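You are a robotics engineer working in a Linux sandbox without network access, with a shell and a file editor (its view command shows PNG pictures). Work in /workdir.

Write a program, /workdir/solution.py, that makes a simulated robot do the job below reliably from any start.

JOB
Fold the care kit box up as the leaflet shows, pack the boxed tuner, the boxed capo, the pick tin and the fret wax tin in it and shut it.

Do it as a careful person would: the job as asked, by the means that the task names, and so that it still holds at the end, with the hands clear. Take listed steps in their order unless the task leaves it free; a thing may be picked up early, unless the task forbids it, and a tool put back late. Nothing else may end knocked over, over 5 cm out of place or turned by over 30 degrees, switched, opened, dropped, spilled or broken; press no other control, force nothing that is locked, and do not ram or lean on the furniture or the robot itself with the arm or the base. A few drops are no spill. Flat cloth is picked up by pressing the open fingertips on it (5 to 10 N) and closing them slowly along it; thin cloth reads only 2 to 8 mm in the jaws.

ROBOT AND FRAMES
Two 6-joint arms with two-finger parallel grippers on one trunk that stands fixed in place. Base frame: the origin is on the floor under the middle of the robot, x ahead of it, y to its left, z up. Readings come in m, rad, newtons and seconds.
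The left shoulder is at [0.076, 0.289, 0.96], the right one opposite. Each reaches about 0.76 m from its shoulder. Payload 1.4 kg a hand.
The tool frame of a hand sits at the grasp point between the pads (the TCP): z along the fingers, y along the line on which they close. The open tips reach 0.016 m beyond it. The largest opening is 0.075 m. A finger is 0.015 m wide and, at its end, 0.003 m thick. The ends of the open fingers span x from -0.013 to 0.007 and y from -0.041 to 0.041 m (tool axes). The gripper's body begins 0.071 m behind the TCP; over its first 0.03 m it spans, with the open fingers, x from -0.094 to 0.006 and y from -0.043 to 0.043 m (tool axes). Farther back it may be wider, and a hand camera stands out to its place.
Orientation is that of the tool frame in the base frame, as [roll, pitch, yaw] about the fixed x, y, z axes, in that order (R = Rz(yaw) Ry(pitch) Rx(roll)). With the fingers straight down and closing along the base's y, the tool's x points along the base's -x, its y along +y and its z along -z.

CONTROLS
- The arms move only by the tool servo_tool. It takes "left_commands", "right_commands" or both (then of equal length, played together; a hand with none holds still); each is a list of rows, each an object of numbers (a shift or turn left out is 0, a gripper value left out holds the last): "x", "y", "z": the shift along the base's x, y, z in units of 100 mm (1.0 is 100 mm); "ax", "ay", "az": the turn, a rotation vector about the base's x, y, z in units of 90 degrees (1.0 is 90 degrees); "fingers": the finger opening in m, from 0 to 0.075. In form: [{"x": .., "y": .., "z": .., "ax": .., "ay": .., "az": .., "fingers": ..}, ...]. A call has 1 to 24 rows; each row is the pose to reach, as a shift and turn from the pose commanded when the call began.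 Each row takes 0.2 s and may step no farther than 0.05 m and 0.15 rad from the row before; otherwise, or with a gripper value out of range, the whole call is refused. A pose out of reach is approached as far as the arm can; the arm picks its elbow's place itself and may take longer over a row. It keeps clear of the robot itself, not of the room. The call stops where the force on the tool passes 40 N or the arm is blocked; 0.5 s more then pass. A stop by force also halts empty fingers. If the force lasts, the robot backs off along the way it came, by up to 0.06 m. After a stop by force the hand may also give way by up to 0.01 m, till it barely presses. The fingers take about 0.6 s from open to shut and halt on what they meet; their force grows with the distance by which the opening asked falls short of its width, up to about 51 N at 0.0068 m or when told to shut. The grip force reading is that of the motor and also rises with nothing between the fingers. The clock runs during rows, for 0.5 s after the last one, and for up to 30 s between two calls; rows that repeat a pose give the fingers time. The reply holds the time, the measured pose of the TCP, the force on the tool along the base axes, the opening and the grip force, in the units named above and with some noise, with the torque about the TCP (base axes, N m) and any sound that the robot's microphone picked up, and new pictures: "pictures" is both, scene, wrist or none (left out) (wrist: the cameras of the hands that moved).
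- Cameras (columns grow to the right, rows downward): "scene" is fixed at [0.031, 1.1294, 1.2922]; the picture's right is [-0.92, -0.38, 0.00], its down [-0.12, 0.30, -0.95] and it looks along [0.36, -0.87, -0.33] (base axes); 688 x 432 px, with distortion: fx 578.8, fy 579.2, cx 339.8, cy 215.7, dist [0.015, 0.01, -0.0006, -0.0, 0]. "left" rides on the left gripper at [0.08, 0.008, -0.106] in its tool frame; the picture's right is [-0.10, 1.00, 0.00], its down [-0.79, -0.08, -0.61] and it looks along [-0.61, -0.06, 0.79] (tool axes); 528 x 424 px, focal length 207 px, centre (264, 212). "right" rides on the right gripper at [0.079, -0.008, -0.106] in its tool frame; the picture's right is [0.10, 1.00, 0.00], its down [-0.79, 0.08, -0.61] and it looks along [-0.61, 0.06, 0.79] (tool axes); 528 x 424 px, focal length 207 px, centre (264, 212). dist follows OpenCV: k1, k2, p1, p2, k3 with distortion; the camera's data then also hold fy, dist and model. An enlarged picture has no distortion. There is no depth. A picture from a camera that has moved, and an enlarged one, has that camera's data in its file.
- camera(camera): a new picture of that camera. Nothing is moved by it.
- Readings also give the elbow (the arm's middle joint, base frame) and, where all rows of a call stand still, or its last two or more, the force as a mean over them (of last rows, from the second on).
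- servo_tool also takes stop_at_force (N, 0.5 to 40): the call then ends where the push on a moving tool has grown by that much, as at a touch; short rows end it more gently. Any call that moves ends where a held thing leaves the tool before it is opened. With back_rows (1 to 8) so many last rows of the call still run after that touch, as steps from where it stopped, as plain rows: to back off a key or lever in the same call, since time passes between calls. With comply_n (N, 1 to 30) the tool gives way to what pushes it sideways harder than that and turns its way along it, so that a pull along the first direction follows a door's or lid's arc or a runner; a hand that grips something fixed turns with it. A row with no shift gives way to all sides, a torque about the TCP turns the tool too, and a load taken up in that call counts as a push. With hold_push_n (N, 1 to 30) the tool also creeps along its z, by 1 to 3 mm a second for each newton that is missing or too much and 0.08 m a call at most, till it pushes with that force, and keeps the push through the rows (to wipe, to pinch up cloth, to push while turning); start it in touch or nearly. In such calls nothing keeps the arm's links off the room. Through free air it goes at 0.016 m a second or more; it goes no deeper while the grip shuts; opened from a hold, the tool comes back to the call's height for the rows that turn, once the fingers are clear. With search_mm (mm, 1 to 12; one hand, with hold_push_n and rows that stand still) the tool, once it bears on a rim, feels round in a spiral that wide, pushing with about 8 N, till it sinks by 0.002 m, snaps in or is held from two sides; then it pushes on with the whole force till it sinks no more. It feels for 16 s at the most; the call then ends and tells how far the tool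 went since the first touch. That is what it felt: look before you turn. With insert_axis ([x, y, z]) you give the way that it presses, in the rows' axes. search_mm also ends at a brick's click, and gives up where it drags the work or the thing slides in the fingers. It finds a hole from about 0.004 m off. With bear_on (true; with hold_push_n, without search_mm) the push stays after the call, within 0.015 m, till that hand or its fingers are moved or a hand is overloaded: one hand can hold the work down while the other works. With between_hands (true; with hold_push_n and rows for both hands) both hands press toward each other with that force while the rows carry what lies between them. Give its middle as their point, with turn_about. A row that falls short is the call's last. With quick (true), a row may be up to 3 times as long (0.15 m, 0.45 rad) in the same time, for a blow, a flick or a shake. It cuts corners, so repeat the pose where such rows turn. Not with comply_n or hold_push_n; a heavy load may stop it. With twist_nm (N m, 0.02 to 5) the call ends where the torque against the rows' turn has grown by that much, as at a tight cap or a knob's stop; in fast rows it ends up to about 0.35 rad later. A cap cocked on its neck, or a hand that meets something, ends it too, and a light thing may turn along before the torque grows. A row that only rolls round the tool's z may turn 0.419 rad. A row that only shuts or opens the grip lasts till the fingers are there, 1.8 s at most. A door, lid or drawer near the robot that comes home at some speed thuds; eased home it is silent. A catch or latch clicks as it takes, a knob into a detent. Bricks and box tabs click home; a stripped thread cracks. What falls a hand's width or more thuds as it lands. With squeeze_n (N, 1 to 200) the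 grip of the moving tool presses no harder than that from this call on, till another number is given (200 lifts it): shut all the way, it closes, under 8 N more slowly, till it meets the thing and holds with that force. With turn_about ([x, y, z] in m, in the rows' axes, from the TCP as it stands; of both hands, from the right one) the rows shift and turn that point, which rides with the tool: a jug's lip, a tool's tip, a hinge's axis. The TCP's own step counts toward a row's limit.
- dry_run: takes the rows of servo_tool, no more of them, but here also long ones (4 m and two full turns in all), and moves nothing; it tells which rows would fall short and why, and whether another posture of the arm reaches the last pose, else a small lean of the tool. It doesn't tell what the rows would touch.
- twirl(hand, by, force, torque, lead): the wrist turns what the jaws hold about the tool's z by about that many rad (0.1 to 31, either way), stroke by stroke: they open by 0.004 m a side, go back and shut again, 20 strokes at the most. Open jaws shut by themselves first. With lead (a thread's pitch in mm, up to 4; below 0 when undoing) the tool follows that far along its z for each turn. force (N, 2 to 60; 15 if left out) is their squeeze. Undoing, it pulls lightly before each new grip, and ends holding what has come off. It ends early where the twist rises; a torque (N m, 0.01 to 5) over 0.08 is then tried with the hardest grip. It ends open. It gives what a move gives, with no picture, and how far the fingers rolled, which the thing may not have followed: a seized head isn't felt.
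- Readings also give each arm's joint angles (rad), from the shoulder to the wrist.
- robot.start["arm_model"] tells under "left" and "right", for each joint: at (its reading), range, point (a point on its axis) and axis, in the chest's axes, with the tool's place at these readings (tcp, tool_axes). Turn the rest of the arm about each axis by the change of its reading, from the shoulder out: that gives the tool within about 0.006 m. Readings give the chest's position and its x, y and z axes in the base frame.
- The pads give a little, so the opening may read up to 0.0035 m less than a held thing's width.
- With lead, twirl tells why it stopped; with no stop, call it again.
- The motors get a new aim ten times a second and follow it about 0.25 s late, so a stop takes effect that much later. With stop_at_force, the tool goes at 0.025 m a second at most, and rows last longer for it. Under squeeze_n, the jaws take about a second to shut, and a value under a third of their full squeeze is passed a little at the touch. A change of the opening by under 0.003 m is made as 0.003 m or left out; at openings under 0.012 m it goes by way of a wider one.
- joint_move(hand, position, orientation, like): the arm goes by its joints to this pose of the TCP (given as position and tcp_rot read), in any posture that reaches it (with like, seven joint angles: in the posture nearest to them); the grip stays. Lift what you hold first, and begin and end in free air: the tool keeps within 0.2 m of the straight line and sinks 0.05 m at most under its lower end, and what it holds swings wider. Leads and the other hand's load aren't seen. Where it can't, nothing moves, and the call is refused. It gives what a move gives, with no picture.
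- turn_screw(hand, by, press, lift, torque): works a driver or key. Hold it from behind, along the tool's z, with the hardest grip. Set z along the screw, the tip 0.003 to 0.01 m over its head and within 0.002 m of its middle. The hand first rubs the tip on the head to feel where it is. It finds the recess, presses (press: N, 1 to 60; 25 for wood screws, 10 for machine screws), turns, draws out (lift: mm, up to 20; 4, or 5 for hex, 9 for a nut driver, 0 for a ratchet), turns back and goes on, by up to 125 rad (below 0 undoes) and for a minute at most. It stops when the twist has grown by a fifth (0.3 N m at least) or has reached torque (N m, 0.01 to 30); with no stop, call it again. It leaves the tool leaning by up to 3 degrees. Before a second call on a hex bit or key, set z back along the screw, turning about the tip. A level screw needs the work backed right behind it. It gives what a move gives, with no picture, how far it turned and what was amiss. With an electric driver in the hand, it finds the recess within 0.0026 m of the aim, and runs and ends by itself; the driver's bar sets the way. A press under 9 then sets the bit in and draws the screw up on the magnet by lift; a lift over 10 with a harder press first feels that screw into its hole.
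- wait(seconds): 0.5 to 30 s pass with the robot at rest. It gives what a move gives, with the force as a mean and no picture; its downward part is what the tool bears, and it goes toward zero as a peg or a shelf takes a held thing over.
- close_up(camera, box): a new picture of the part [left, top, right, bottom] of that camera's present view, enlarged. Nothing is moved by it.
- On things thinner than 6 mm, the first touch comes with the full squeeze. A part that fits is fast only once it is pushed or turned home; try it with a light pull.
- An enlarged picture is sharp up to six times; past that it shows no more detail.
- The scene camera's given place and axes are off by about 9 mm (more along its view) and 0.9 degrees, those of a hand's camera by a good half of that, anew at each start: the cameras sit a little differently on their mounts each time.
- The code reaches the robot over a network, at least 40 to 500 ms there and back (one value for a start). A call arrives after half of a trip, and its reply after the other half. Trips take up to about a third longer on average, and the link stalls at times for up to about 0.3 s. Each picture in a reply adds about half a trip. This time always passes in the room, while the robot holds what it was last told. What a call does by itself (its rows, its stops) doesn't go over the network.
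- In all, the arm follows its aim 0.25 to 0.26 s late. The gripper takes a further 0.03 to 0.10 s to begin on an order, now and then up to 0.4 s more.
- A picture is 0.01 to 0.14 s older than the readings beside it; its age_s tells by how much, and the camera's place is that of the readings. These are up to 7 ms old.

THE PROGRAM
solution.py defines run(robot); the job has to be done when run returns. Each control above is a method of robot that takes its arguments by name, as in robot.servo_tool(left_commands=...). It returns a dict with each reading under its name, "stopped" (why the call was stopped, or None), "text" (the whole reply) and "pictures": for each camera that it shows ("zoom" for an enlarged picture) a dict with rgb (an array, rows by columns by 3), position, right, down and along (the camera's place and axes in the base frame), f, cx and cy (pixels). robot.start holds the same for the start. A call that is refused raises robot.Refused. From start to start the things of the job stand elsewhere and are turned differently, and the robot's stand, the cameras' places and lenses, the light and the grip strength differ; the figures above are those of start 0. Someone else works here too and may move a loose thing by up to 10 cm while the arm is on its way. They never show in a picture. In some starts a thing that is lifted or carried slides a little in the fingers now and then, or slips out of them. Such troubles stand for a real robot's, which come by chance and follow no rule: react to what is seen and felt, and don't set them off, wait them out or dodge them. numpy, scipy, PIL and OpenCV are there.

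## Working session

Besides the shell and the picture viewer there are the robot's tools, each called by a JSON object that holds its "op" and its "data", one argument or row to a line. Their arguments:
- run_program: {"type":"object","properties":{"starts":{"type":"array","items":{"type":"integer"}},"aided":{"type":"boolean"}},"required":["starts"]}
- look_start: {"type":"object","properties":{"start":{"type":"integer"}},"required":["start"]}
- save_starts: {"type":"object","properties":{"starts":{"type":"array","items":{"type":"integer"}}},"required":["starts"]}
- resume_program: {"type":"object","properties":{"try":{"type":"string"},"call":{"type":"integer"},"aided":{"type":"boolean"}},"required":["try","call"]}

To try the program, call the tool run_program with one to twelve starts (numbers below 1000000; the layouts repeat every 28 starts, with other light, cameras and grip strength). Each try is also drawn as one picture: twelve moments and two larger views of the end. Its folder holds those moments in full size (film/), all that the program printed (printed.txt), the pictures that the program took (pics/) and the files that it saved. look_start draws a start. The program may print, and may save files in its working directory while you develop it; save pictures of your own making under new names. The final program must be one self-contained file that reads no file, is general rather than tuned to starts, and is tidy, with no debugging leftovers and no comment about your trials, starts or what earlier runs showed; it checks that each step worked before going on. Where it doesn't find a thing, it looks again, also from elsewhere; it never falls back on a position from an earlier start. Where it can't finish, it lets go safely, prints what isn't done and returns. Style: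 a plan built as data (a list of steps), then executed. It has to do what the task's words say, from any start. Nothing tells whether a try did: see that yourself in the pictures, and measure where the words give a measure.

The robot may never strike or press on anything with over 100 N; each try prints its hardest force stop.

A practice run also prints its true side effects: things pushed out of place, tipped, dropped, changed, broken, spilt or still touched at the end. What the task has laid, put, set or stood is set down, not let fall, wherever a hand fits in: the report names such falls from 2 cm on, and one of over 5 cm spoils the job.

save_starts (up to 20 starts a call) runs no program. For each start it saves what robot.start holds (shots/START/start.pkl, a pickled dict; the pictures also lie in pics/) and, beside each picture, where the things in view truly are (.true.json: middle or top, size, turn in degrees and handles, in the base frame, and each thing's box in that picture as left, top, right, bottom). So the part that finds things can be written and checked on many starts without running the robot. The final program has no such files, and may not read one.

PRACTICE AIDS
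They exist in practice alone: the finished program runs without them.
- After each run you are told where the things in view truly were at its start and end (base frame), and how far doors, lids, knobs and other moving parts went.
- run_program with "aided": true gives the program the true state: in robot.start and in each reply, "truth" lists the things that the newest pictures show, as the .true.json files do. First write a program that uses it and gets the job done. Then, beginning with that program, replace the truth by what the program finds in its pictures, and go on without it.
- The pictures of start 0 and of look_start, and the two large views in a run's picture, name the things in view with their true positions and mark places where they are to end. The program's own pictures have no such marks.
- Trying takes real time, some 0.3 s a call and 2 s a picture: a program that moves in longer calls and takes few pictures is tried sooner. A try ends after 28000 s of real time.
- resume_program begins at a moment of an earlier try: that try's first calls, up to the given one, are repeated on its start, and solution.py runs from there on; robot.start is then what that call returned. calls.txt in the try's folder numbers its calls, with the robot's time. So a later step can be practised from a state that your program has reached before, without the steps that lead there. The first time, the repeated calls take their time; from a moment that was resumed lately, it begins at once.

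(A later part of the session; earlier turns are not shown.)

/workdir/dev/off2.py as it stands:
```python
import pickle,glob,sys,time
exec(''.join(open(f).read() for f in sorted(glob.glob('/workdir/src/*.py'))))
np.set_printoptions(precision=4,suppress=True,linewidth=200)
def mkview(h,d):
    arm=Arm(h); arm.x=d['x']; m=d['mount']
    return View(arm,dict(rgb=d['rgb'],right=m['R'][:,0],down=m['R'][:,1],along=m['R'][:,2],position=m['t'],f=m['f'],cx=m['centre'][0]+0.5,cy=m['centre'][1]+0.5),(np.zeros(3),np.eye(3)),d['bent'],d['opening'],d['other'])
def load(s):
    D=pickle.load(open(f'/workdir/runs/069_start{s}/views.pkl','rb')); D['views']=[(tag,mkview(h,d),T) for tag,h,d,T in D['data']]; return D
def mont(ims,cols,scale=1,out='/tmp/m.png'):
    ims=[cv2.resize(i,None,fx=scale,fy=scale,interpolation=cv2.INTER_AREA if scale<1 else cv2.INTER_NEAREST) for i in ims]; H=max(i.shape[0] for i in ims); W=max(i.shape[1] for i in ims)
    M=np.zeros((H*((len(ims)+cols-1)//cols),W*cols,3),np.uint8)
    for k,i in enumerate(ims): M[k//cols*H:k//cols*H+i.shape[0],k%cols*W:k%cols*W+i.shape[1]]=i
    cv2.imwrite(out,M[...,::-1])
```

```bash
cd /workdir; cat src/c_see.py; cat dev/dbg.py; cat mk sm
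```

```text
class Camera:
    """A pinhole camera; the columns of R are the picture's right, its down, and the way it looks."""
    def __init__(self,R,t,f,centre): self.R,self.t,self.f,self.centre=R,t,f,centre
    def moved(self,x): return Camera(rot(x[3:6])@self.R,self.t+x[:3],self.f,self.centre)
    def carried(self,p,R): return Camera(R@self.R,p+R@self.t,self.f,self.centre)
    def local(self,points): return (points-self.t)@self.R
    def pixels(self,points):
        q=self.local(points)
        return q[...,:2]/np.maximum(q[...,2:],1e-3)*self.f+self.centre
    def rays(self,uv): return np.c_[(uv-self.centre)/self.f,np.ones(len(uv))]@self.R.T
    def on_level(self,uv,z):
        """Where the rays through these pixels meet the level z."""
        rays=self.rays(uv)
        return self.t+rays*(z-self.t[2])/np.minimum(rays[:,2:],-1e-3)
    def fill_hull(self,image,points):
        points=points[self.local(points)[:,2]>0.01]
        if len(points)>2: cv2.fillConvexPoly(image,cv2.convexHull(np.round(np.clip(self.pixels(points),-4000,4000)).astype(np.int32)),1)
def hand_solids(opening):
    """Convex solids, in tool axes, that together cover a gripper."""
    sections=[(0,-0.011,0.003),(0.028,-0.033,0.008),(0.055,-0.06,0.018),(0.072,-0.093,0.022)]
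    solids=[corners((-0.093,0.005),(-0.045,0.045),(-0.058,-0.088)),corners((-0.075,-0.013),(-0.03,0.03),(-0.088,-0.2))]
    for s in(1,-1):
        rings=[corners((back,0.005),(s*opening/2,s*(opening/2+thick)),[TIP-up]) for up,back,thick in sections]
        solids+=[np.r_[rings[0],rings[1]],np.concatenate(rings[1:])]
    return solids
def sample(image,uv,outside=None):
    """An image's values at a grid of pixels; beyond its border the given value, or else the nearest one."""
    if not uv.size: return np.zeros(uv.shape[:-1])
    uv=np.clip(uv,-9999,9999).astype(np.float32); border={'borderMode':cv2.BORDER_REPLICATE} if outside is None else {'borderValue':outside}
    return cv2.remap(image,uv[...,0],uv[...,1],cv2.INTER_LINEAR,**border)
def falls(image,uv,normals,reach):
    """How steeply an image falls along the normals, at each whole pixel within reach of the points."""
    profile=sample(image,uv[:,None]+np.arange(-reach-1,reach+2)[:,None]*normals[:,None])
    return profile[:,:-2]-profile[:,2:]
def peaks(strength):
    """For each row, the offset of its peak from its middle, the nearer peaks being preferred, and its height."""
    reach=strength.shape[1]//2; steps=np.arange(1-reach,reach)
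    k=np.argmax(strength[:,1:-1]*(1-0.4*(steps/(reach-1))**2),1); i=np.arange(len(k))
    a,b,c=strength[i,k],strength[i,k+1],strength[i,k+2]
    return steps[k]+np.clip(0.5*(a-c)/np.minimum(a-2*b+c,-1e-6),-1,1),b
class View:
    """A hand camera's picture with the arms' state at that moment."""
    def __init__(self,arm,picture,read,bent,opening,other):
        self.arm,self.bent,self.opening,self.other=arm,bent,opening,other
        self.rgb=np.asarray(picture['rgb']); self.shape=self.rgb.shape[:2]; p,R=read
        axes=np.array([picture['right'],picture['down'],picture['along']]).T
        self.mount=Camera(R.T@axes,R.T@(picture['position']-p),picture['f'],vec(picture['cx'],picture['cy'])-0.5)
        smooth=cv2.GaussianBlur(self.rgb.astype(np.float32),(0,0),0.7)
        self.warmth=np.log((smooth[...,0]+15)/(smooth[...,2]+15)); self.light=np.log(smooth.sum(2)+60)
        self.tint=np.log((smooth[...,::2]+5)/(smooth[...,1:2]+5))
    def on_tool(self,x=None):
        x=self.arm.x if x is None else x
        camera=self.mount.moved(x[9:15]); camera.f*=1+x[15]
        return camera
    def camera(self,x=None): return self.on_tool(x).carried(*self.arm.pose(self.bent,x))
    def hidden(self,grow=4,solids=(),other=True):
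        """Mask of the picture's border and of what its own hand, these solids in the room and the other hand cover."""
        own=np.pad(np.zeros(np.subtract(self.shape,2),np.uint8),1,constant_values=1); far=np.zeros_like(own); p,R,opening=self.other
        for solid in hand_solids(self.opening): self.on_tool().fill_hull(own,solid)
        if other: solids=[*solids,*(p+solid@R.T for solid in hand_solids(opening)+[corners((-0.02,0.1),(-0.02,0.02),(-0.1,-0.13))])]
        for solid in solids: self.camera().fill_hull(far,solid)
        return np.float32(cv2.dilate(own,None,iterations=grow)|cv2.dilate(far,None,iterations=grow+3))
    def finger_edges(self):
        """Points on the outlines of the open fingers' ends: in tool axes, where they show, and their normals."""
        camera=self.on_tool(); up=np.arange(0.002,0.026,0.002); n=len(up); half=self.opening/2; found=[]
        shifts=corners(range(-26,27),range(-26,27))[:,None]
        for s in(1,-1):
            outer=np.c_[np.full(n,0.005),s*(half+0.0032+0.18*up),TIP-up]; inner=np.c_[-0.01-0.7*up,np.full(n,s*(half+0.0011)),TIP-up]
            points=np.r_[outer,inner,[[0.005,s*(half+0.0012),TIP]]]; uv=camera.pixels(points)
            a,b=unit(uv[n-1]-uv[0]),unit(uv[2*n-1]-uv[n])
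            normals=np.array([[s*a[1],-s*a[0]]]*n+[[-s*b[1],s*b[0]]]*n+[[0,-1]])
            score=np.clip(sample(self.light,uv+shifts+2*normals)-sample(self.light,uv+shifts-2*normals),-0.5,0.5)
            uv=uv+shifts[np.argmax(score.mean(1)+0.15*score[:,-1])]
            offset,size=peaks(-falls(self.light,uv,normals,4)); ok=size>0.15
            found.append((points[ok],(uv+offset[:,None]*normals)[ok],normals[ok]))
        return [np.concatenate(part) for part in zip(*found)]
def clear_of(hidden,uv): return sample(hidden,uv[None],1.0)[0]==0
def misses(camera,points,seen,normals): return np.sum((camera.pixels(points)-seen)*normals,1)
def card_depth(camera,frames,uv):
    """The depth at which each pixel's ray first meets the card."""
    rays=camera.rays(uv); depth=np.full(len(uv),np.inf)
    for name,(R,t) in frames.items():
        eye,ways=(camera.t-t)@R,rays@R; far=-eye[2]/(ways[:,2]+1e-12)
        hit=(far>0)&(far<depth)&PANELS[name].covers(eye+ways*far[:,None],0.0005); depth[hit]=far[hit]
    return depth
class Edges(namedtuple('Edges','names points uv normals on_board')):
    """Points of the card's edges: panels, unfolded places, pixels, normals there, and whether the board lies behind."""
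    def only(self,chosen): return Edges(*(part[chosen] for part in self))
    def misses(self,camera,frames): return misses(camera,placed(frames,self.names,self.points),self.uv,self.normals)
    def contrast(self,view,reach):
        """How much each pixel near the points looks like the edge; one is a plain edge."""
        warmth,light=(falls(image,self.uv,self.normals,reach) for image in(view.warmth,view.light))
        return np.where(self.on_board[:,None],warmth/0.08,np.maximum(np.abs(light)/0.14,np.abs(warmth)/0.1))
    def matched(self,view,reach):
        """The points that have an edge of the picture within reach, with the pixels of these edges."""
        offset,size=peaks(self.contrast(view,reach+1))
        return self._replace(uv=self.uv+offset[:,None]*self.normals).only(size>0.6)
def card_edges(camera,frames,hidden,board=None,panels=PANELS):
    """The edges of these panels that the camera sees against something farther away."""
    parts=[]
    for name in panels:
        panel=PANELS[name]; R,t=frames[name]; flat=panel.points+Z*HALF*np.sign((camera.t-t)@R[:,2])
        parts.append(([name]*len(flat),flat,flat@R.T+t,panel.normals@R.T*0.001,np.cross(Z,panel.normals)@R.T*0.001,[R[:,2]]*len(flat)))
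    names,points,room,out,along,faces=map(np.concatenate,zip(*parts)); uv=camera.pixels(room); depth=camera.local(room)[:,2]
    normals=(camera.pixels(room+along)-uv)[:,::-1]*[1,-1]; length=np.linalg.norm(normals,axis=1)+1e-9
    normals*=(np.sign(np.sum(normals*(camera.pixels(room+out)-uv),1))/length)[:,None]
    behind=card_depth(camera,frames,np.concatenate([uv+d*normals for d in(-1,4,7)])).reshape(3,-1)-depth
    shows=(depth>0.04)&(length>0.25)&(behind[0]>-0.003)&(behind[1:].min(0)>0.014)&clear_of(hidden,uv)&clear_of(hidden,uv+4*normals)
    bare=np.isinf(behind[1:].min(0)); beside=camera.t+camera.rays(uv+4*normals)*np.minimum(depth+behind[1],9)[:,None]
    shows&=np.abs(np.sum((beside-room)*faces,1))>0.005
    if board:
        beyond=board.beyond(camera.on_level(uv+3*normals,BOARD_Z)); shows&=~bare|(np.abs(beyond-0.003)>0.006); bare&=beyond<0
    return Edges(names,points,uv,normals,bare).only(shows)
def best_place(views,outlines,guess,spans,steps,width,polarity=1):
    """The score and the place (x, y, yaw) near a guess at which outlines (points, normals) best part warm from cold."""
    xs,ys,yaws=(middle+np.arange(-span,span+step/2,step) for middle,span,step in zip(guess,spans,steps))
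    shifts=corners(xs,ys,[0])[:,None]; places=[]
    images=[np.where(view.hidden(10),np.float32(np.nan),cv2.GaussianBlur(view.warmth,(0,0),width*250)) for view in views]
    for yaw in yaws:
        score=np.zeros(len(shifts))
        for view,image,(points,normals) in zip(views,images,outlines):
            inner,outer=(sample(image,view.camera().pixels(shifts+(points+s*width*normals)@turn(Z,yaw).T),np.nan) for s in(-1,1))
            score+=np.nansum(np.clip(polarity*(inner-outer),-0.2,0.2),1)/max(len(points),40)/len(views)
        places.append((score.max(),(*shifts[np.argmax(score),0,:2],yaw)))
    return max(places)
def search_board(views,near):
    """The packing board, and how well it shows."""
    place=(*near,0)
    for spans,steps,width in(((0.13,0.24,8),(0.012,0.012,4),0.012),((0.014,0.014,3),(0.002,0.002,0.75),0.004)):
        score,place=best_place(views,[Board(*place).outline(view.camera()) for view in views],place,spans,steps,width,-1)
    return Board(*place),score
def align(view,frames):
    """Finds the flat blank's edges in a picture whose aim may be some degrees off; None where too few show."""
    start=view.camera(); hidden=view.hidden(10); edges=card_edges(start,frames,hidden)
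    if len(edges.uv)<25: return None
    room=placed(frames,edges.names,edges.points); soft=cv2.GaussianBlur(view.warmth,(0,0),2.5); steps=np.arange(-8,9)
    def score(x):
        uv=start.moved(x).pixels(room)[None]
        return np.clip(sample(soft,uv-5*edges.normals)-sample(soft,uv+5*edges.normals),-0.3,0.3).mean()
    x=max((np.r_[0,0,0,start.R@np.radians(w)] for w in corners(steps,steps,steps[::2]*0.7)),key=score)
    for reach in(14,10,7,5,3,3):
        edges=card_edges(start.moved(x),frames,hidden); found=edges.matched(view,reach)
        if len(found.uv)<20: return None
        x,r,_=solve(lambda y:found.misses(start.moved(y),frames),x,np.r_[[0.015]*3,[0.07]*3],reach/3)
    found=found.only(np.abs(r)<1.2)
    return found if len(found.uv)>max(20,0.5*len(edges.uv)) else None
def calibrate(arms,shots,place):
    """Fits both arms' errors and the flat blank's place (x, y, yaw) to the shots (view, card edges, finger edges)."""
    def residuals(x):
        R,t=turn(Z,x[34]),vec(x[32],x[33],BOARD_Z+HALF); out=[]
        for view,edges,fingers in shots:
            own=x[:16] if view.arm.h=='left' else x[16:32]
            out+=[misses(view.camera(own),edges.points@R.T+t,edges.uv,edges.normals)*0.4,misses(view.on_tool(own),*fingers)]
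        return np.concatenate(out)
    x=np.r_[arms['left'].x,arms['right'].x,place]; prior=np.r_[Arm.PRIOR,Arm.PRIOR,place]
    for scale in(30,8,2,1): x,r,_=solve(residuals,x,np.r_[Arm.SIGMA,Arm.SIGMA,0.05,0.05,10],scale,prior,2)
    arms['left'].x,arms['right'].x=x[:16],x[16:32]
    for arm in arms.values():
        arm.board_tint=np.median(np.concatenate([sample(view.tint,(edges.uv+7*edges.normals)[None])[0] for view,edges,_ in shots if view.arm is arm]),0)
    return x[32:],np.median(np.abs(r))
def find_good(good,view,board,hidden):
    """The poses that explain patches of the good's colour in a picture, each with its misfit in mm."""
    camera=view.camera(); ways=np.array([(cos(a),sin(a)) for a in range(0,360,10)]); found=[]
    colour=good.colour(*np.moveaxis(view.tint-view.arm.board_tint,2,0))
    mask=cv2.morphologyEx(np.uint8((colour>1)&(view.hidden(1)==0)),cv2.MORPH_OPEN,None)
    count,labels=cv2.connectedComponents(cv2.dilate(mask,None,iterations=2)); labels*=mask
    for k in np.flatnonzero(np.bincount(labels.ravel(),minlength=count)[1:]>60)+1:
        patch=np.argwhere(labels==k)[:,::-1]; outer=patch[np.argmax(patch@ways.T,0)]; level=camera.on_level(outer,BOARD_Z+0.012)
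        middle=(level.min(0)+level.max(0))/2; size=cv2.contourArea(np.float32(level[:,:2]))/good.radius**2
        free=clear_of(hidden,outer+3*ways); reach=np.sum(outer*ways,1)+1.2
        if not 0.6<size<8 or free.sum()<18 or board.beyond(middle)>0.17: continue
        def fit(doubt,p,R):
            def residuals(x): return (np.max(camera.pixels(p+x[:3]+good.solid@(rot(x[3:])@R).T)@ways.T,0)-reach)[free]
            x=np.zeros(6)
            for scale in(10,3,1.5): x,r,_=solve(residuals,x,vec(0.02,0.02,0.0004,0.012,0.012,0.5),scale,rounds=2)
            return doubt+np.minimum(np.abs(r),4).mean()*camera.local(p)[2]/camera.f*1000,p+x[:3],rot(x[3:])@R
        level_fits=[fit(doubt,vec(*middle[:2],board.level(middle,0.01)+np.abs(R[2])@good.half),R)+(doubt,R) for doubt,R in good.postures()]
        _,p,R,doubt,posture=min(level_fits,key=lambda f:f[0]); R=turn(Z,np.degrees(rotvec(R@posture.T)[2]))@posture
        found.append(min((fit(doubt,vec(*p[:2],z),tip@R) for z,tip in board.rests(p,good.solid@R.T)),key=lambda f:f[0]))
    return found
def trace_good(good,view,hidden):
    """Looks for the outline of a level good's top close to where it was put; gives how well it shows, and its pose."""
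    ways=np.array([(cos(a),sin(a),0) for a in range(5,360,10)]); image=np.dstack([view.tint,view.light]); found=[]
    reach=good.radius if good.round else np.min(good.half[:2]/np.abs(ways[:,:2]),1)[:,None]
    steps=np.linspace(-0.018,0.018,25); places=good.p+corners(steps,steps,[0])
    for yaw in[0] if good.round else range(-12,13,4):
        R=turn(Z,yaw)@good.R
        inner,outer=(view.camera().pixels(places[:,None]+(ways*(reach+d)+Z*good.half[2])@R.T) for d in(-0.0013,0.0013))
        edge=np.minimum(np.linalg.norm(sample(image,inner)-sample(image,outer),axis=2)/0.33,1); free=sample(hidden,outer,1.0)==0
        support=np.sum(edge*free,1)/(free.sum(1)+3); k=np.argmax(support); found.append((support[k],places[k],R))
    return max(found,key=lambda f:f[0])
def family(name):
    """A panel and all that hang on it."""
    return [name]+[member for child,panel in PANELS.items() if panel.parent==name for member in family(child)]
class CardFit:
    """The box's place and fold angles, fitted to some pictures whose cameras may each be slightly off."""
    def __init__(self,views,board,solids,place,angles):
        self.views,self.board,self.place,self.angles=views,board,vec(*place),dict(angles)
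        self.cameras=[view.camera() for view in views]; self.masks=[view.hidden(4,solids) for view in views]
    def frames(self,place=None,**angles):
        x,y,yaw=self.place if place is None else place
        return panel_frames(turn(Z,yaw),vec(x,y,BOARD_Z+HALF),{**self.angles,**angles})
    def edges(self,panels,**angles):
        frames=self.frames(**angles)
        return [card_edges(camera,frames,mask,self.board,panels) for camera,mask in zip(self.cameras,self.masks)]
    def support(self,panels,**angles):
        """For each point of these panels' edges, how well the pictures bear it out, from 0 to 1."""
        return np.concatenate([np.clip(edges.contrast(view,1).max(1),0,1) for view,edges in zip(self.views,self.edges(panels,**angles))])
    def score(self,panels,**angles): return np.sum(self.support(panels,**angles)-0.5)
    def quality(self,panels):
        support=self.support(panels)
        return support.sum()/(len(support)+3)
    def scan(self,name,span):
        """Takes the angle, up to span from the present one, that the pictures bear out best where no other edge lies."""
        start=self.angles[name]; tried=np.arange(max(-4,start-span),min(start+span,116),2.0); moving=family(name)
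        rest=copy.copy(self); rest.masks=[mask.copy() for mask in self.masks]
        for mask,edges in zip(rest.masks,self.edges([other for other in PANELS if other not in moving])):
            for uv in edges.uv.round().astype(int).tolist(): cv2.circle(mask,uv,3,1,-1)
        self.angles[name]=max(tried,key=lambda a:rest.score(moving,**{name:a})-abs(a-start)*0.05)
    def refine(self,panels,loose,shift,reaches):
        """Fits the place, the cameras and the loose angles to the edges of these panels."""
        place,cameras,angles=self.place,self.cameras,self.angles; count=3+6*len(cameras)
        sigma=np.r_[shift,shift,shift*400,[0.001,0.001,0.001,0.005,0.005,0.005]*len(cameras),[4]*len(loose)]; x=np.zeros(len(sigma))
        def state(x):
            return place+x[:3],[c.moved(d) for c,d in zip(cameras,x[3:count].reshape(-1,6))],{**angles,**{n:angles[n]+d for n,d in zip(loose,x[count:])}}
        def residuals(x):
            place,cameras,angles=state(x); frames=self.frames(place,**angles)
            return np.concatenate([edges.misses(camera,frames)*np.where(edges.on_board,0.6,0.3) for edges,camera in zip(found,cameras)])
        for reach in reaches:
            found=[edges.matched(view,reach) for view,edges in zip(self.views,self.edges(panels))]
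            x=solve(residuals,x,sigma,reach/5,rounds=2)[0]; self.place,self.cameras,self.angles=state(x)
    def search(self,panels,span):
        """Looks for the box anywhere within span of its last place."""
        R,t=turn(Z,self.place[2]),vec(*self.place[:2],0); outlines=[]
        for camera,edges in zip(self.cameras,self.edges(panels)):
            edges=edges.only(edges.on_board); room=placed(self.frames(),edges.names,edges.points)
            normals=camera.on_level(edges.uv+edges.normals,BOARD_Z)-camera.on_level(edges.uv,BOARD_Z)
            outlines.append((((room-t)@R)[::2],(normals@R/np.linalg.norm(normals,axis=1)[:,None])[::2]))
        self.place=vec(*best_place(self.views,outlines,self.place,(span,span,span*250),(span/16,span/16,span*30),span/16+0.002)[1])
import json,pickle,base64,sys,zlib,time,traceback
np.set_printoptions(precision=4,suppress=True,linewidth=200)
SHORT={'care kit box':'box','right front ear':'NF','left front ear':'FF','right back ear':'NB','left back ear':'FB','right side':'N','left side':'F','front wall':'W','wall top':'T','inner wall':'I','back wall':'B','lid':'L','lid flap':'LF','right lid wing':'NW','left lid wing':'FW'}
def truth(r): return {SHORT.get(t['name'][13:],SHORT.get(t['name'],t['name'])):t for t in r.get('truth',[])}
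CHEAT=False; STOP=None; LOG=open('log.txt','w')
def log(*a): print(*a,file=LOG,flush=True)
class Spy:
    def __init__(s,robot): s.r=robot; s.start=robot.start; s.Refused=robot.Refused; s.n=0; s.T=truth(robot.start); s.all=dict(s.T); s.top=0
    def __getattr__(s,k):
        def call(**a):
            r=getattr(s.r,k)(**a); s.n+=1; T=truth(r)
            if T: s.T=T; s.all.update(T)
            if 'left_contact_force' in r:
                F=[np.round(r[h+'_contact_force']).astype(int).tolist() for h in SIDE]
                log('    #',s.n,k[:5],*[f"{h[0]}{len(a[h+'_commands'])} {(np.array(r[h+'_position'])*1000).round().astype(int).tolist()} F{f} o{r[h+'_opening']*1000:.0f}" for h,f in zip(SIDE,F) if h+'_commands' in a],r.get('stopped') or '',r.get('heard',''))
            for key in r:
                if key not in s.start and key not in('stopped','text','pictures','truth') and not any(w in key for w in('joints allow','mean force','taken','stop')): log('  >>',s.n,key,str(r[key])[:150])
            return r
        return call
def pack_view(v): return dict(h=v.arm.h,rgb=v.rgb,mount=vars(v.mount),bent=v.bent,opening=v.opening,other=v.other,x=v.arm.x,tint=v.arm.board_tint)
def draw(view,camera,frames):
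    im=view.rgb[...,::-1].copy(); e=card_edges(camera,frames,view.hidden())
    for u in e.uv: cv2.circle(im,tuple(np.round(u).astype(int).tolist()),0,(255,0,255),-1)
    return im
class Dbg(Job):
    def __init__(s,robot):
        s.spy=Spy(robot); Job.__init__(s,s.spy); s.rig.job=s; s.first=0; s.off=None
        if 'RESUME' in globals():
            d,extra=min(((pickle.loads(zlib.decompress(base64.b64decode(b))),e) for b,e in RESUME),key=lambda c:abs(c[0].get('clock',0)-robot.start['clock'])*('clock' in c[0])+sum(np.linalg.norm(c[0]['command'][h][0]-robot.start[h+'_position']) for h in SIDE)+0.3*np.linalg.norm(c[0]['job']['place'][:2]-truth(robot.start).get('box',{'centre':c[0]['job']['place']})['centre'][:2])); exec(extra,globals()); s.spy.n=d['n']; s.first=globals().get('FIRST',d['k']); vars(s).update(d['job']); s.rig.command=d['command']; s.rig.trim=d['trim']
            for h in SIDE: vars(s.rig.arms[h]).update(d['arms'][h]); s.rig.goal[h]=Goal(**d['goal'][h]); s.sights[h]=(Camera(**d['sights'][h][0]),d['sights'][h][1])
            for n,(p,R) in d['goods'].items(): s.goods[n].p,s.goods[n].R=p,R
            s.board=Board(*d['board']); s.put_box(*s.place)
    def mark(s,k):
        if not s.board: return
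        d=dict(k=k,n=s.spy.n,clock=s.rig.reply['clock'],job=dict(place=s.place,angles=s.angles,off=s.off),command=s.rig.command,trim=s.rig.trim,arms={h:vars(s.rig.arms[h]) for h in SIDE},goal={h:vars(s.rig.goal[h]) for h in SIDE},
               sights={h:(vars(c),m) for h,(c,m) in s.sights.items()},goods={n:(g.p,g.R) for n,g in s.goods.items()},board=(*s.board.t[:2],s.board.yaw))
        open(f'mark_{k}.z','wb').write(zlib.compress(pickle.dumps(d)))
    def local(s,p): return ((p-s.t)@s.R*1000-[0,0,1.5]).round(1)
    def box_error(s):
        b=s.spy.all.get('box')
        if not b: return None
        e=s.place-[*b['centre'][:2],b['yaw']%360-180]
        if s.off is None: s.off=e
        return ((e-s.off)*[1000,1000,1]).round().astype(int).tolist()
    def keep(s,kind,views,before,**more):
        pickle.dump(dict(kind=kind,views=[pack_view(v) for v in views],before=before,after=(s.place,dict(s.angles)),T=dict(s.spy.all),board=s.board and (*s.board.t[:2],s.board.yaw),goods={n:(g.p,g.R) for n,g in s.goods.items()},off=s.off,**more),open(f'keep_{s.spy.n:03d}_{kind}.pkl','wb'))
    def measure(s,views):
        names,guesses=s.doubt; before=(s.place,dict(s.angles)); t0=time.time(); ok=Job.measure(s,views); T=s.spy.all; s.keep('measure',views,before,names=names,guesses=guesses)
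        wrong={n:T[n]['now'] for n in PANELS if n in T and abs(T[n]['now']-s.angles[n])>(6 if n not in('T','I') else 12)}
        log(' ',s.spy.n,'measure',ok,s.box_error(),*[f"{n}={s.angles[n]:.0f}"+(f"/{T[n]['now']:.0f}" if n in T else '') for n in PANELS if n in names or n in wrong],(s.place*[1000,1000,1]).round().tolist(),'WRONG'*bool(wrong))
        cv2.imwrite(f'fit_{s.spy.n:03d}.jpg',np.hstack([draw(v,v.camera(),s.frames()) for v in views]))
        if CHEAT:
            s.angles.update(wrong)
            if not ok or np.abs(s.box_error()).max()>6: b=T['box']; s.put_box(*(s.off+[*b['centre'][:2],b['yaw']%360-180])); log('   pose cheated'); ok=True
        return ok
    def confirm(s,h):
        before=(s.place,dict(s.angles)); view=s.rig.view(h)
        try: Job.confirm(s,h); log(' ',s.spy.n,'confirm',((s.place-before[0])*[1000,1000,1]).round(1).tolist(),s.box_error())
        except Trouble:
            log(' ',s.spy.n,'confirm FAILED',s.box_error())
            if not CHEAT or np.abs(s.box_error()).max()>6: raise
        finally: s.keep('confirm',[view],before)
    def trace(s,view,good):
        before=good.p; ok=Job.trace(s,view,good); t=s.spy.all.get(good.name)
        log(' ',s.spy.n,'spot',good.name,'trace' if ok else 'NOTRACE',(good.p*1000).round(),'box',s.local(good.p),*([((good.p-t['centre']-np.r_[s.off[:2],0])*1000).round(),t['tilt']] if t else []))
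        if not ok: s.keep('trace',[view],before,name=good.name,near=before)
        return ok
    def spot(s,view,good,near=None):
        before=good.p; ok=Job.spot(s,view,good,near); t=s.spy.all.get(good.name); s.keep('spot'+good.name[-5:].strip().replace(' ',''),[view],before,name=good.name,near=near)
        log(' ',s.spy.n,'spot',good.name,ok,*([(good.p*1000).round(),'box',s.local(good.p),f'tilt {np.degrees(np.arccos(abs(good.R[2,2]))):.0f}'] if ok else []),*([((good.p-t['centre']-np.r_[s.off[:2],0])*1000).round(),t['tilt']] if t and ok else []))
        return ok
WATCH=None; real_move=Rig.move
def watched(s,step=0.035,hold=1,look=False,squeeze=None,**paths):
    if not WATCH or step>0.021 or look: return real_move(s,step,hold,look,squeeze,**paths)
    paths={h:g if isinstance(g,list) else [g] for h,g in paths.items()}; n=max(map(len,paths.values())); k=WATCH[1]; job=s.job
    for i in range(0,n,k):
        real_move(s,step,hold*(i+k>=n),False,squeeze,**{h:g[i:i+k] or g[-1:] for h,g in paths.items()})
        for h in paths:
            r=job.spy.camera(camera=h); cv2.imwrite(f'x_{job.spy.n:03d}.jpg',np.asarray(r['pictures'][h]['rgb'])[...,::-1]); T=job.spy.all; g=s.goal[h]; p,R=s.pose(h)
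            log('   w',job.spy.n,h[0],*[f"{m}={T[m]['now']:.0f}" for m in WATCH[0].split() if m in T],'want',job.local(g.p+g.R@g.at).round(),'is',job.local(p+R@g.at).round(),np.round(s.reply[h+'_contact_force']),np.round(np.array(T['box']['centre'][:2])*1000))
Rig.move=watched; real_follow=Rig.follow; FWATCH=None
def followed(s,limit=20,within=0.003,loose=vec(0,0,0),**goals):
    ok=real_follow(s,limit,within,loose,**goals); job=s.job
    for h,g in goals.items():
        if FWATCH: r=job.spy.camera(camera=h); cv2.imwrite(f'x_{job.spy.n:03d}.jpg',np.asarray(r['pictures'][h]['rgb'])[...,::-1])
        T=job.spy.all; p,R=s.pose(h)
        log('   f' if FWATCH or not ok else '    #f',job.spy.n,h[0],ok,*[f"{m}={T[m]['now']:.0f}" for m in (FWATCH or '').split() if m in T],'want',job.local(g.p+g.R@g.at).round(),'is',job.local(p+R@g.at).round(),np.round(s.reply[h+'_contact_force']),*([np.round(np.array(T['box']['centre'][:2])*1000),T['box']['yaw']] if FWATCH else []))
    return ok
Rig.follow=followed
real_carry_out=carry_out; real_keep=keep_station
def keep_station(job,name):
    n=job.spy.n; before=job.place
    try: real_keep(job,name)
    except Exception as e: log('  TROUBLE in slide',job.spy.n,repr(e)); raise
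    if job.spy.n>n: log('  slid',((before-station(job,name))*[1000,1000,1]).round().astype(int).tolist(),'>',((job.place-station(job,name))*[1000,1000,1]).round().astype(int).tolist())
def run(robot):
    job=Dbg(robot); t0=time.time(); out=[]
    for k,step in enumerate(PLAN):
        if k<job.first: continue
        job.mark(k)
        if k==STOP: break
        log(k,step.what,'call',job.spy.n,f'{time.time()-t0:.0f}s'); count=[0]
        def action(*a):
            count[0]+=1
            try: return step.action(*a)
            except Exception as e: log('  TROUBLE',job.spy.n,repr(e)); raise
        try: ok=real_carry_out(job,step._replace(action=action))
        except Exception: traceback.print_exc(); ok=False
        if count[0]>1: out.append(f'{step.what} x{count[0]}')
        if not ok: print('FAILED',k,step.what); break
    else: k+=1
    print('steps',k,'calls',job.spy.n,f'{time.time()-t0:.0f}s',out)
    try: let_go(job)
    except Exception as e: print('let go',e)
def first_try(k,**patch):
    step=PLAN[k]; keep={n:globals()[n] for n in patch}; globals().update(patch)
    def action(*a):
        try: return step.action(*a)
        finally: globals().update(keep)
    PLAN[k]=step._replace(action=action)
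def say(job,tag,h='left',names='W T I',finger=0):
    r=job.spy.camera(camera=h); cv2.imwrite(f'x_{job.spy.n:03d}.jpg',np.asarray(r['pictures'][h]['rgb'])[...,::-1]); T=job.spy.T; rig=job.rig
    log('   s',job.spy.n,tag,*[f"{m}={T[m]['now']:.0f}" for m in names.split() if m in T],'tip',job.local(rig.tip(h,finger)).round(),np.round(rig.reply[h+'_contact_force']),f"o{rig.opening(h)*1000:.1f} g{rig.reply[h+'_gripper_force']:.0f}",rig.heard)
#!/bin/bash
# mk "python line" [try step[:extra python]]...: build the development solution.py; with try and step, the program's state before that step is put in
cd /workdir; cat src/*.py dev/dbg.py > solution.py; echo "$1" >> solution.py; shift
if [ -n "$1" ]; then python3 - "$@" >> solution.py <<'P'
import sys,glob,pickle,base64,zlib
out=[]
for t,k in zip(sys.argv[1::2],sys.argv[2::2]):
    k,_,extra=k.partition(':'); f=glob.glob(f'runs/{t}*/mark_{k}.z')[0]; b=open(f,'rb').read()
    sys.stderr.write(f"resume {f.split('/')[1]} call {pickle.loads(zlib.decompress(b))['n']}\n"); out.append((base64.b64encode(b).decode(),extra))
print('RESUME=',repr(out))
P
fi
#!/bin/bash
# sm RUN : one line per step
python3 - $1 <<'P'
import sys,glob,re
for d in sorted(glob.glob(f'/workdir/runs/{sys.argv[1]}*')):
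    print('==',d.split('/')[-1],end=''); 
    for l in open(d+'/log.txt'):
        l=l.rstrip()
        if l.startswith('    #') or ' confirm [' in l or ('spot' in l and 'False' in l): continue
        if re.match(r'\d+ \w',l): print(' |'+l.split()[0]+':',end='')
        elif ' measure ' in l:
            w=l.split(); e=re.search(r'\[(.*?)\]',l).group(1); big=max(abs(int(x)) for x in e.split(','))>4
            print(' '+('' if w[2]=='True' else 'NOFIT ')+(f'[{e}]'.replace(' ','') if big else '')+(','.join(x for x in w if '=' in x) or '.')+('!@'+w[0] if 'WRONG' in l or big else ''),end='')
        elif ' spot ' in l:
            m=re.findall(r'\[(.*?)\]',l); e=max(abs(float(x)) for x in m[2].split()) if len(m)>2 else 0
            print(' s'+(f'({l.split()[0]} err {e:.0f})' if e>7 else ''),end='')
        else: print(' <'+l.strip()[:110]+'>',end='')
    print()
P
```

```bash
cd /workdir; grep -n "def rock" -A22 dev/src_v3/f_fold.py; ls runs | tail -15; cat dev/fake.py
```

```text
84:def rock(job,name):
85-    """Lifts a low flap: one finger bears on the card, the other grips the flap's edge, and the hand rocks."""
86-    rig=job.rig; width,inner=FLAPS[name][:2]; rest=max(0,job.angles[name]); span=inner+width*cos(rest); wide=min(OPEN,span+0.009)
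87-    def stand(along,R,finger,tilt,opening,push=0):
88-        swing=job.swing(name,along)
89-        return tip_goal(swing.origin-swing.out*inner+Z*HALF,turn(swing.axis,tilt)@R,opening,-finger,-Z*push)
90-    def clear(h,goal):
91-        balls=arm_balls(h,goal)[0]
92-        return card_gap(balls[balls[:,2]>BOARD_Z+0.03],job.frames())>-0.009
93-    works=[Work(cost-top*1.5,h,[stand(*how,-2.5,wide).raised(0.06),stand(*how,-2.5,wide),stand(*how,top,span-0.01)],(how,top))
94-           for cost,h,*how in stances(job,name,FLAPS[name].alongs) for top in vec(27,30,34)+5*(name=='I')]
95-    _,h,goals,(how,top)=cheapest(job,[work for work in works if all(clear(work.hand,goal) for goal in work.goals)])
96-    approach(job,h,goals[0]); approach(job,h,stand(*how,-2.5,wide).raised(0.01+width*sin(rest))); both=finger_end(how[1],0.025,-how[2]); path=[]
97-    job.expect((name,),{name:rest/2+20}); rig.move(**{h:stand(*how,-2.5,wide).raised(0.004)}); rig.settle(h); push=press(rig,h,stand(*how,-2.5,wide).but(at=both),29)
98-    rig.move(**{h:stand(*how,-2.5,span,push).but(at=both,opening=span-0.012)},squeeze=22,hold=3)
99-    for tilt in np.linspace(0,top,6)[1:]:
100-        rise=(width*sin(rest+3)+inner*sin(tilt))/width; gap=inner*cos(tilt)+width*np.sqrt(max(0,1-rise**2))-0.003
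101-        path.append(stand(*how,tilt,gap,push).but(opening=gap-0.009))
102-    rig.move(**{h:path},hold=8); free=stand(*how,top,OPEN,push*0.7)
103-    rig.move(**{h:[free,free,free.raised(0.003),stand(*how,0,OPEN).raised(0.06)]},squeeze=200)
104-    job.inspect()
105-def pry(job,name):
106-    """Starts a flat flap on its crease, so that a finger can get at its edge."""
096_start10
097_start5
098_start0
098_start1
098_start10
098_start4
098_start7
098_start8
099_start11
099_start12
099_start13
099_start3
099_start6
099_start8
099_start9
"""Kinematic dry run of the plan: python3 dev/fake.py START..."""
exec(open('/workdir/dev/off2.py').read())
import json,traceback
class FakeRobot:
    class Refused(Exception): pass
    def __init__(s):
        s.pose={h:(vec(0.34,0.42*SIDE[h],0.95),DOWN) for h in SIDE}; s.o={h:OPEN for h in SIDE}; s.job=None; s.start=s.reply(); s.rows=0; s.log=[]
    def reply(s):
        r={'stopped':None,'text':'','pictures':{},'heard':'click'}
        for h,(p,R) in s.pose.items(): r.update({h+'_position':p,h+'_tcp_rot':Rotation.from_matrix(R).as_euler('xyz'),h+'_opening':s.o[h] or (s.job.width if s.job else 0),h+'_gripper_force':0,h+'_contact_force':[0,0,0]})
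        return r
    def servo_tool(s,**a):
        start=dict(s.pose); n=max(len(a.get(h+'_commands',[])) for h in SIDE)
        for i in range(n):
            for h in SIDE:
                if h+'_commands' in a:
                    r=a[h+'_commands'][i]; p,R=start[h]
                    s.pose[h]=(p+vec(r['x'],r['y'],r['z'])/10,rot(vec(r['ax'],r['ay'],r['az'])*np.pi/2)@R); s.o[h]=r['fingers']
            s.log.append({h:Goal(*s.pose[h],s.o[h]) for h in SIDE}); s.rows+=1
        return s.reply()
    def wait(s,**a): return s.reply()
Rig.follow=lambda s,limit=0,within=0,loose=0,**g:(s.move(**g),1)[1]
Rig.view=lambda s,h:1
Arm.aim=lambda s,p,R,f,at:(lambda q,m:(q,q,m))(*inverse(s.h,p,R))
Arm.pose=lambda s,b,x=None:chain(s.h,b)[:2]
Arm.bent=lambda s,q,c:q
D=load(3); SIGHTS={}
for _,v,_ in D['views']: v.other=(vec(0,0,5),DOWN,OPEN); SIGHTS[v.arm.h]=(v.on_tool(),v.hidden(6))
real_best=best_carry
def best_carry(job,good,places,hands=SIDE):
    b=real_best(job,good,places,hands)
    if b:
        job.width=b[1].width; job.note.add(f"{good.name[-5:]}:{b[1].hand[0]}c{b[0]:.0f}{'S' if places[0][2] is None else ''}")
    return b
class Fake(Job):
    width=0
    def measure(s,*a): s.expect(); return True
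    def confirm(s,h): pass
    def seek(s,g): pass
    def trace(s,v,g): return True
    def spot(s,view,good,near=None): return True
    def route(s,h,goal):
        r=Job.route(s,h,goal); s.worst=min(s.worst,r[0]); return r
def layout(n):
    T={t['name']:t for f in glob.glob(f'/workdir/shots/{n}/pics/*.true.json') for t in json.load(open(f))['things']}
    T.setdefault('packing board',dict(centre=[0.482,0.126],yaw=-90)); return T
def dry(T,steps=None):
    r=FakeRobot(); j=Fake(r); r.job=j; j.sights=SIGHTS; b=T['care kit box']; j.put_box(*b['centre'][:2],b['yaw']%360-180); b=T['packing board']; j.board=Board(*b['centre'][:2],(b['yaw']+180)%180-90); t0=time.time(); out=[]; j.note=set()
    for n,g in j.goods.items():
        t=T.get(n,dict(centre=j.board.t+[0.05,0.33*(1 if 'boxed' in n else -1)+0.04*('tuner' in n or 'pick' in n),0]+X*0.08*('pick' in n or 'tuner' in n),yaw=20)); g.R=turn(Z,t['yaw']); g.p=vec(*t['centre'])
        z,tip=list(j.board.rests(g.p,g.solid@g.R.T))[-1 if t.get('tilt') else 0]; g.p[2]=z; g.R=tip@g.R
    for k,step in enumerate(PLAN):
        if k<2 or (steps and k not in steps): continue
        j.worst=1; t1=time.time()
        try:
            for i in range(3):
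                if step.station: keep_station(j,step.station)
                if step.action(j,*step.arguments): break
            else: out.append(f'{step.what}: check')
        except Trouble as e:
            out.append(f'{k} {step.what}: {e} @{traceback.extract_tb(e.__traceback__)[1].lineno}')
            if j.load: j.load.good.p=j.load.origin; j.load=None
            for h in SIDE: r.pose[h]=(parked(h).p,DOWN); j.rig.goal[h]=parked(h); j.rig.command[h]=r.pose[h]
            if step.action in(fold_over,fold_ear): j.angles[step.arguments[0]]=80
            if step.action is pry: j.angles[step.arguments[0]]=16
            if step.action is roll_front: j.angles.update(LOCKED)
        g=[1,1]
        for row in r.log:
            a,b=(arm_balls(h,row[h])[0] for h in SIDE); g=[min(g[0],ball_gap(a,b)),min(g[1],platform_gap(a),platform_gap(b))]
        r.log=[]
        if g[0]<0.027 or g[1]<0.022 or j.worst<-0.003 or time.time()-t1>25: out.append(f'{k} {step.what}: arms {g[0]*1000:.0f} platform {g[1]*1000:.0f} route {j.worst*1000:.0f} {time.time()-t1:.0f}s')
    print(' home',station(j,'home').round(3),f'{time.time()-t0:.0f}s rows {r.rows}',sorted(j.note),*out,sep='\n     ' if out else ' ',flush=True)
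    return j
if __name__=='__main__':
    for n in sys.argv[1:]: print(n,end=''); dry(layout(int(n)))
```

```bash
cd /workdir; ./sm 099 | cut -c1-1500; grep -n "would meet" -B14 -A12 runs/099_start13/log.txt | cut -c1-200 | head -90
```

```text
== 099_start11 |0: . |1: s s s s |2: s s s s |3: . <slid [15, 108, 0] > [3, 17, 1]> I=13/13 I=21/23 |4: N=13/15 N=23/25 |5: N=84/80 |6: . <slid [90, 22, 5] > [-1, 2, 2]> [5,-1,1]F=7/9!@211 [5,-1,1]F=9/11!@235 F=24/27 |7: [6,1,0]F=80/80!@285 |8: . . <slid [-14, 1, 4] > [-4, -2, 1]> F=67/69,FF=86/85 |9: N=76/73,NF=86/83 |10: F=64/64,FB=64/67 F=67/68,FB=82/85 |11: N=75/73,NB=86/85 |12: [6,-1,0]F=79/80!@404 |13: N=83/81 |14: <>> 473 heard click, click> W=90/90,I=99/99 |15: . <slid [-88, 4, 2] > [0, 0, 0]> NW=16/18 NW=20/22 |16: [6,-2,1]NW=94/92!@563 |17: . <slid [91, -1, 1] > [1, -2, 0]> [5,-4,1]FW=12/12!@596 [5,-4,0]FW=16/17!@616 [7,-2,0]FW=29/32!@636 |18: FW=88/91 |19: LF=20/23 |20: [6,-2,1]LF=59/63!@709 |21: B=18/19 |22: . <slid [-2, -1, -6] > [-1, -2, 0]> B=44/44 |23: s s |24: s s |25: s s |26: s(802 err 9) s |27: [5,-1,0].!@818 s s s s |28: L=72/70,FB=83/90,NB=82/90!@827 B=85/88,L=95/94,LF=80/86,FB=83/90,NB=82/90!@856
== 099_start12 |0: . |1: s(25 err 10) s s s |2: s s s |3: . <slid [22, 0, 1] > [-5, -2, 0]> I=13/17 I=25/28 |4: N=12/15 N=16/18 N=20/23 |5: N=82/80 |6: . <slid [31, -8, 0] > [-4, 0, 0]> F=5/6 F=12/14 F=17/20 F=20/24 |7: . <slid [-13, -3, 2] > [-2, 1, 1]> F=77/80 |8: F=66/69,FF=88/83,N=73/79!@343 |9: N=75/73,NF=81/82 |10: F=67/69,FB=85/86 |11: N=74/72,NB=86/84 |12: [5,-4,-1]F=78/80!@406 |13: N=80/80 |14: <>> 491 heard click, click> W=90/89,I=99/95 |15: . <slid [-39, 8, 2] > [1, 0, 0]> NW=6/8 NW=10/12 NW=21/25 |16: NW=96/95 |17: . <slid [40, 0, 4] > [6, 0, 1]> FW=7/8 FW=16/17 FW=23/24 |18: FW=92/94 |19: [-1,-5,0]LF=11/13!@720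 [0,-5,0]LF=18/20!@740 |20: LF=54/58 |21: B=20/16 |22: B=44/40,L=0/7!@800 |23: s s |24: s s |25: s s |26: s s |27: L=0/7!@859 s s s s |28: L=70/69,NB=83/90!@868 B=85/88,L=89/95,LF=84/85,NB=83/90!@902
== 099_start13 |0: . |1: s s s s |2: s s |3: . <slid [41, 103, -11] > [-1, 10, -2]> I=14/17 I=27/30 |4: N=7/8 N=17/19 |5: N=84/80 |6: F=7/14!@192 F=23/29 |7: <>> 230 left hand out of reach, approached as far as the arm can row 1 (row 1: the arm would meet the other arm> <TROUBLE 230 Trouble('an arm fell short of its path')> <>> 231 left hand out of reach, approached as far as the arm can row 3 (row 3: the arm would meet the other arm> <>> 233 right hand out of reach, approached as far as the arm can row 6 (row 6: the arm would meet the other ar> <>> 234 left hand out of reach, approached as far as the arm can row 1 (row 1: the arm would meet the other arm>
== 099_start3 |0: . |1: s s s s |2: s s s s |3: . . <slid [17, 176, -15] > [3, 1, 0]> I=15/17 I=27/31 |4: N=6/4 N=9/10 N=20/21 |5: [4,5,1]N=82/80!@211 |6: F=9/13 F=10/15 F=10/16 F=22/28 |7: F=74/80 |8: F=68/71,FF=82/82 |9: N=76/74,NF=88/85 |10: [5,1,0]F=68/70,FB=84/84!@387 |11: N=75/73,NB=84/84 |12: F=77/80 |13: N=80/80 |14: <>> 500 heard click, click> W=90/90,I=99/98 |15: NW=7/8 NW=17/18 NW=17/18 |16: NW=95/94 |17: [5,-1,0]FW=-1/9!@625 [5,-1,0]FW=18/24!@649 |18: FW=92/95 |19: LF=9/9 . <slid [-13, -15, 1] > [5, -1, 0]> LF=17/17 [-2,-6,1]LF=31/31!@759 |20: LF=57/60 |21: B=20/20 |22: B=43/43 |23: s s |24: s s s s |25: s s s |26: s s |27: [6,2,1].!@898 s s s s |28: L=69/67,FB=83/90,NB=82/90!@907 B=82/88,L=95/95,LF=110/85,FB=83/90,NB=82/90!@939
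== 099_start6 |0: . |1: s s s s |2: s s s s s s s s s |3: . <slid [19, 110, 0] > [-4, 16, 2]> I=15/17 I=28/31 |4: N=9/10 N=18/19 |5: . <slid [-12, 14, 2] > [-1, 3, 1]> N=83/79 |6: . <slid [62, 6, 1] > [1, -5, -1]> F=1/3 F=2/4 F=15/17 F=25/28 |7: F=76/79 |8: F=67/70,FF=86/84 |9: N=74/72,NF=83/82 |10: [5,0,-1]F=65/68,FB=82/84!@395 |11: N=71/71,NB=82/84 |12: F=78/80 |13: N=83/79 |14: <>> 501 heard click, click> W=90/89,I=99/96 |15: . <slid [-63, -1, 1] > [0, 0, 0]> NW=6/6 NW=10/11 NW=17/19 |16: NW=92/90 |17: . <slid [57, -6, 2] > [4, 3, 0]> FW=10/11 FW=22/25 |18: FW=88/91 |19: [0,-6,0]LF=8/7!@715 [0,-5,0]LF=15/16!@736 LF=21/21 |20: LF=60/63 |21: B=20/20 |22: B=42/42,FW=85/91!@815 |23: s s |24: s s |25: s s |26: s s |27: . s s s s |28: L=70/68,NB=83/90!@885 B=84/88,L=95/94,LF=76/85!@917
== 099_start8 |0: . |1: s s s s |2: s s s s s s |3: . <slid [-9, 42, 0] > [0, 10, 0]> I=17/16 |4: N=8/9 N=18/20 |5: N=83/80 |6: <TROUBLE 165 Trouble('the left hand cannot reach [0.479 0.079 0.83 ]')> . <TROUBLE 174 Trouble('the left hand cannot reach [0.48  0.078 0.83 ]')> . <TROUBLE 183 Trouble('the left hand cannot reach [0.479 0.077 0.83 ]')> . <TROUBLE 190 Trouble('the left hand cannot reach [0.48  0.077 0.83 ]')> . <TROUBLE 197 Trouble('the left hand cannot reach [0.479 0.077 0.83 ]')> . <TROUBLE 204 Trouble('the left hand cannot reach [0.479 0.077 0.83 ]')> . <TROUBLE 211 Trouble('the left hand cannot reach [0.479 0.077 0.83 ]')>
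== 099_start9 |0: NOFIT . NOFIT . . |1: s s s s |2: s s s s s s s s |3: . <slid [55, 59, 11] > [3, 7, 2]> [5,4,0]I=13/13!@127 I=24/25 |4: N=15/16 N=21/22 |5: N=82/78 |6: . <slid [61, 8, 3] > [0, -3, 1]> F=18/20 |7: F=76/80 |8: F=66/68,FF=88/86 |9: N=78/73,NF=84/82 |10: F=67/68,FB=83/86 |11: N=77/72,NB=81/87 |12: [5,-2,-1]F=78/80!@338 |13: N=84/79 |14: <>> 424 heard click, click> W=90/90,I=99/99 |15: . <slid [-54, 4, 2] > [0, 1, 0]> NW=7/7 NW=16/17 NW=20/22 |16: NW=93/91 |17: . <slid [59, -3, 2] > [2, 2, 0]> FW=11/12 FW=19/21 |18: FW=91/94 |19: LF=9/8 LF=19/19 |20: LF=60/64 |21: B=20/20 |22: B=43/43 |23: s s |24: s s |25: s s |26: s s |27: . s s s s |28: L=70/68 B=84/88,L=95/95,LF=92/85!@818
267-    # 219 servo r5 [337, -417, 949] F[4, -1, 1] o75  
268-    # 220 servo l19 [496, 62, 831] F[-8, 3, 0] o60  
269-    # 221 servo l2 [496, 63, 828] F[4, -1, 1] o60  
270-  221 confirm [0.1, 0.5, -0.2] [2, -1, 0]
271-    # 222 servo r24 [327, -30, 799] F[1, 0, 3] o0  
272-    # 223 servo r2 [328, -30, 779] F[0, 0, 2] o0  
273-    # 224 servo r6 [326, -31, 768] F[-3, -4, 26] o0  
274-    # 225 servo l1 [496, 64, 822] F[-1, 0, 2] o60  
275-    # 226 servo l2 [498, 62, 817] F[-7, 2, 0] o60  
276-    # 227 servo l20 [442, 64, 809] F[9, 0, -3] o60  
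277-    # 228 servo l2 [439, 63, 808] F[9, -1, -1] o60  
278-    # 229 servo l2 [438, 64, 810] F[3, 2, -4] o60  
279-    #f 229 l True want [85. 35. 34.] is [86. 37. 31.] [ 3.  2. -4.]
280-    # 230 servo l2 [434, 64, 811] F[9, -2, -2] o60  
281:  >> 230 left hand out of reach, approached as far as the arm can row 1 (row 1: the arm would meet the other arm; short by 0.003 m and 0.0 rad)
282-  TROUBLE 230 Trouble('an arm fell short of its path')
283-    # 231 servo l9 [430, 64, 812] F[8, -1, -4] o71  
284:  >> 231 left hand out of reach, approached as far as the arm can row 3 (row 3: the arm would meet the other arm; short by 0.009 m and 0.0 rad)
285-    # 232 servo l9 [418, 70, 884] F[1, 0, -2] o75  
286-    # 233 servo r11 [322, -26, 792] F[1, -1, -3] o10  
287:  >> 233 right hand out of reach, approached as far as the arm can row 6 (row 6: the arm would meet the other arm; short by 0.007 m and 0.0 rad)
288-    # 234 servo l7 [418, 70, 884] F[0, 1, -1] o75  
289:  >> 234 left hand out of reach, approached as far as the arm can row 1 (row 1: the arm would meet the other arm; short by 0.008 m and 0.035 rad)
290-    # 235 servo l6 [420, 78, 902] F[0, 0, -2] o75  
291-    # 236 servo r9 [314, -29, 871] F[0, -1, -3] o20  
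292-    # 237 servo l19 [335, 423, 953] F[4, 2, 1] o75  
293-    # 238 servo r22 [335, -421, 952] F[-4, 1, -2] o75  
```

```bash
cd /workdir; ls runs/099_start13 | head -30; sed -n 1,5p runs/099_start13/calls.txt | cut -c1-400; grep -rl "would meet" runs/*/log.txt | wc -l; grep -h "would meet" runs/*/log.txt | cut -c1-170 | awk '{$1="";$2="";print}' | sort | uniq -c | sort -rn | head -20; cat dev/off2.py
```

```text
calls.txt
film
film.png
fit_026.jpg
fit_063.jpg
fit_084.jpg
fit_106.jpg
fit_127.jpg
fit_146.jpg
fit_168.jpg
fit_192.jpg
fit_217.jpg
keep_026_measure.pkl
keep_032_spotcapo.pkl
keep_032_spotktin.pkl
keep_032_spottuner.pkl
keep_032_spotxtin.pkl
keep_035_spotxtin.pkl
keep_049_confirm.pkl
keep_063_measure.pkl
keep_066_confirm.pkl
keep_068_confirm.pkl
keep_084_measure.pkl
keep_086_confirm.pkl
keep_088_confirm.pkl
keep_106_measure.pkl
keep_110_confirm.pkl
keep_112_confirm.pkl
keep_127_measure.pkl
keep_129_confirm.pkl
1 5.3 s servo_tool
2 7.3 s servo_tool
3 9.8 s servo_tool
4 12.5 s servo_tool
5 15.6 s servo_tool
1
      1   right hand out of reach, approached as far as the arm can row 6 (row 6: the arm would meet the other arm; short by 0.007 m and 0.0 rad)
      1   left hand out of reach, approached as far as the arm can row 3 (row 3: the arm would meet the other arm; short by 0.009 m and 0.0 rad)
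      1   left hand out of reach, approached as far as the arm can row 1 (row 1: the arm would meet the other arm; short by 0.008 m and 0.035 rad)
      1   left hand out of reach, approached as far as the arm can row 1 (row 1: the arm would meet the other arm; short by 0.003 m and 0.0 rad)
import pickle,glob,sys,time
exec(''.join(open(f).read() for f in sorted(glob.glob('/workdir/src/*.py'))))
np.set_printoptions(precision=4,suppress=True,linewidth=200)
def mkview(h,d):
    arm=Arm(h); arm.x=d['x']; m=d['mount']
    return View(arm,dict(rgb=d['rgb'],right=m['R'][:,0],down=m['R'][:,1],along=m['R'][:,2],position=m['t'],f=m['f'],cx=m['centre'][0]+0.5,cy=m['centre'][1]+0.5),(np.zeros(3),np.eye(3)),d['bent'],d['opening'],d['other'])
def load(s):
    D=pickle.load(open(f'/workdir/runs/069_start{s}/views.pkl','rb')); D['views']=[(tag,mkview(h,d),T) for tag,h,d,T in D['data']]; return D
def mont(ims,cols,scale=1,out='/tmp/m.png'):
    ims=[cv2.resize(i,None,fx=scale,fy=scale,interpolation=cv2.INTER_AREA if scale<1 else cv2.INTER_NEAREST) for i in ims]; H=max(i.shape[0] for i in ims); W=max(i.shape[1] for i in ims)
    M=np.zeros((H*((len(ims)+cols-1)//cols),W*cols,3),np.uint8)
    for k,i in enumerate(ims): M[k//cols*H:k//cols*H+i.shape[0],k%cols*W:k%cols*W+i.shape[1]]=i
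    cv2.imwrite(out,M[...,::-1])
```

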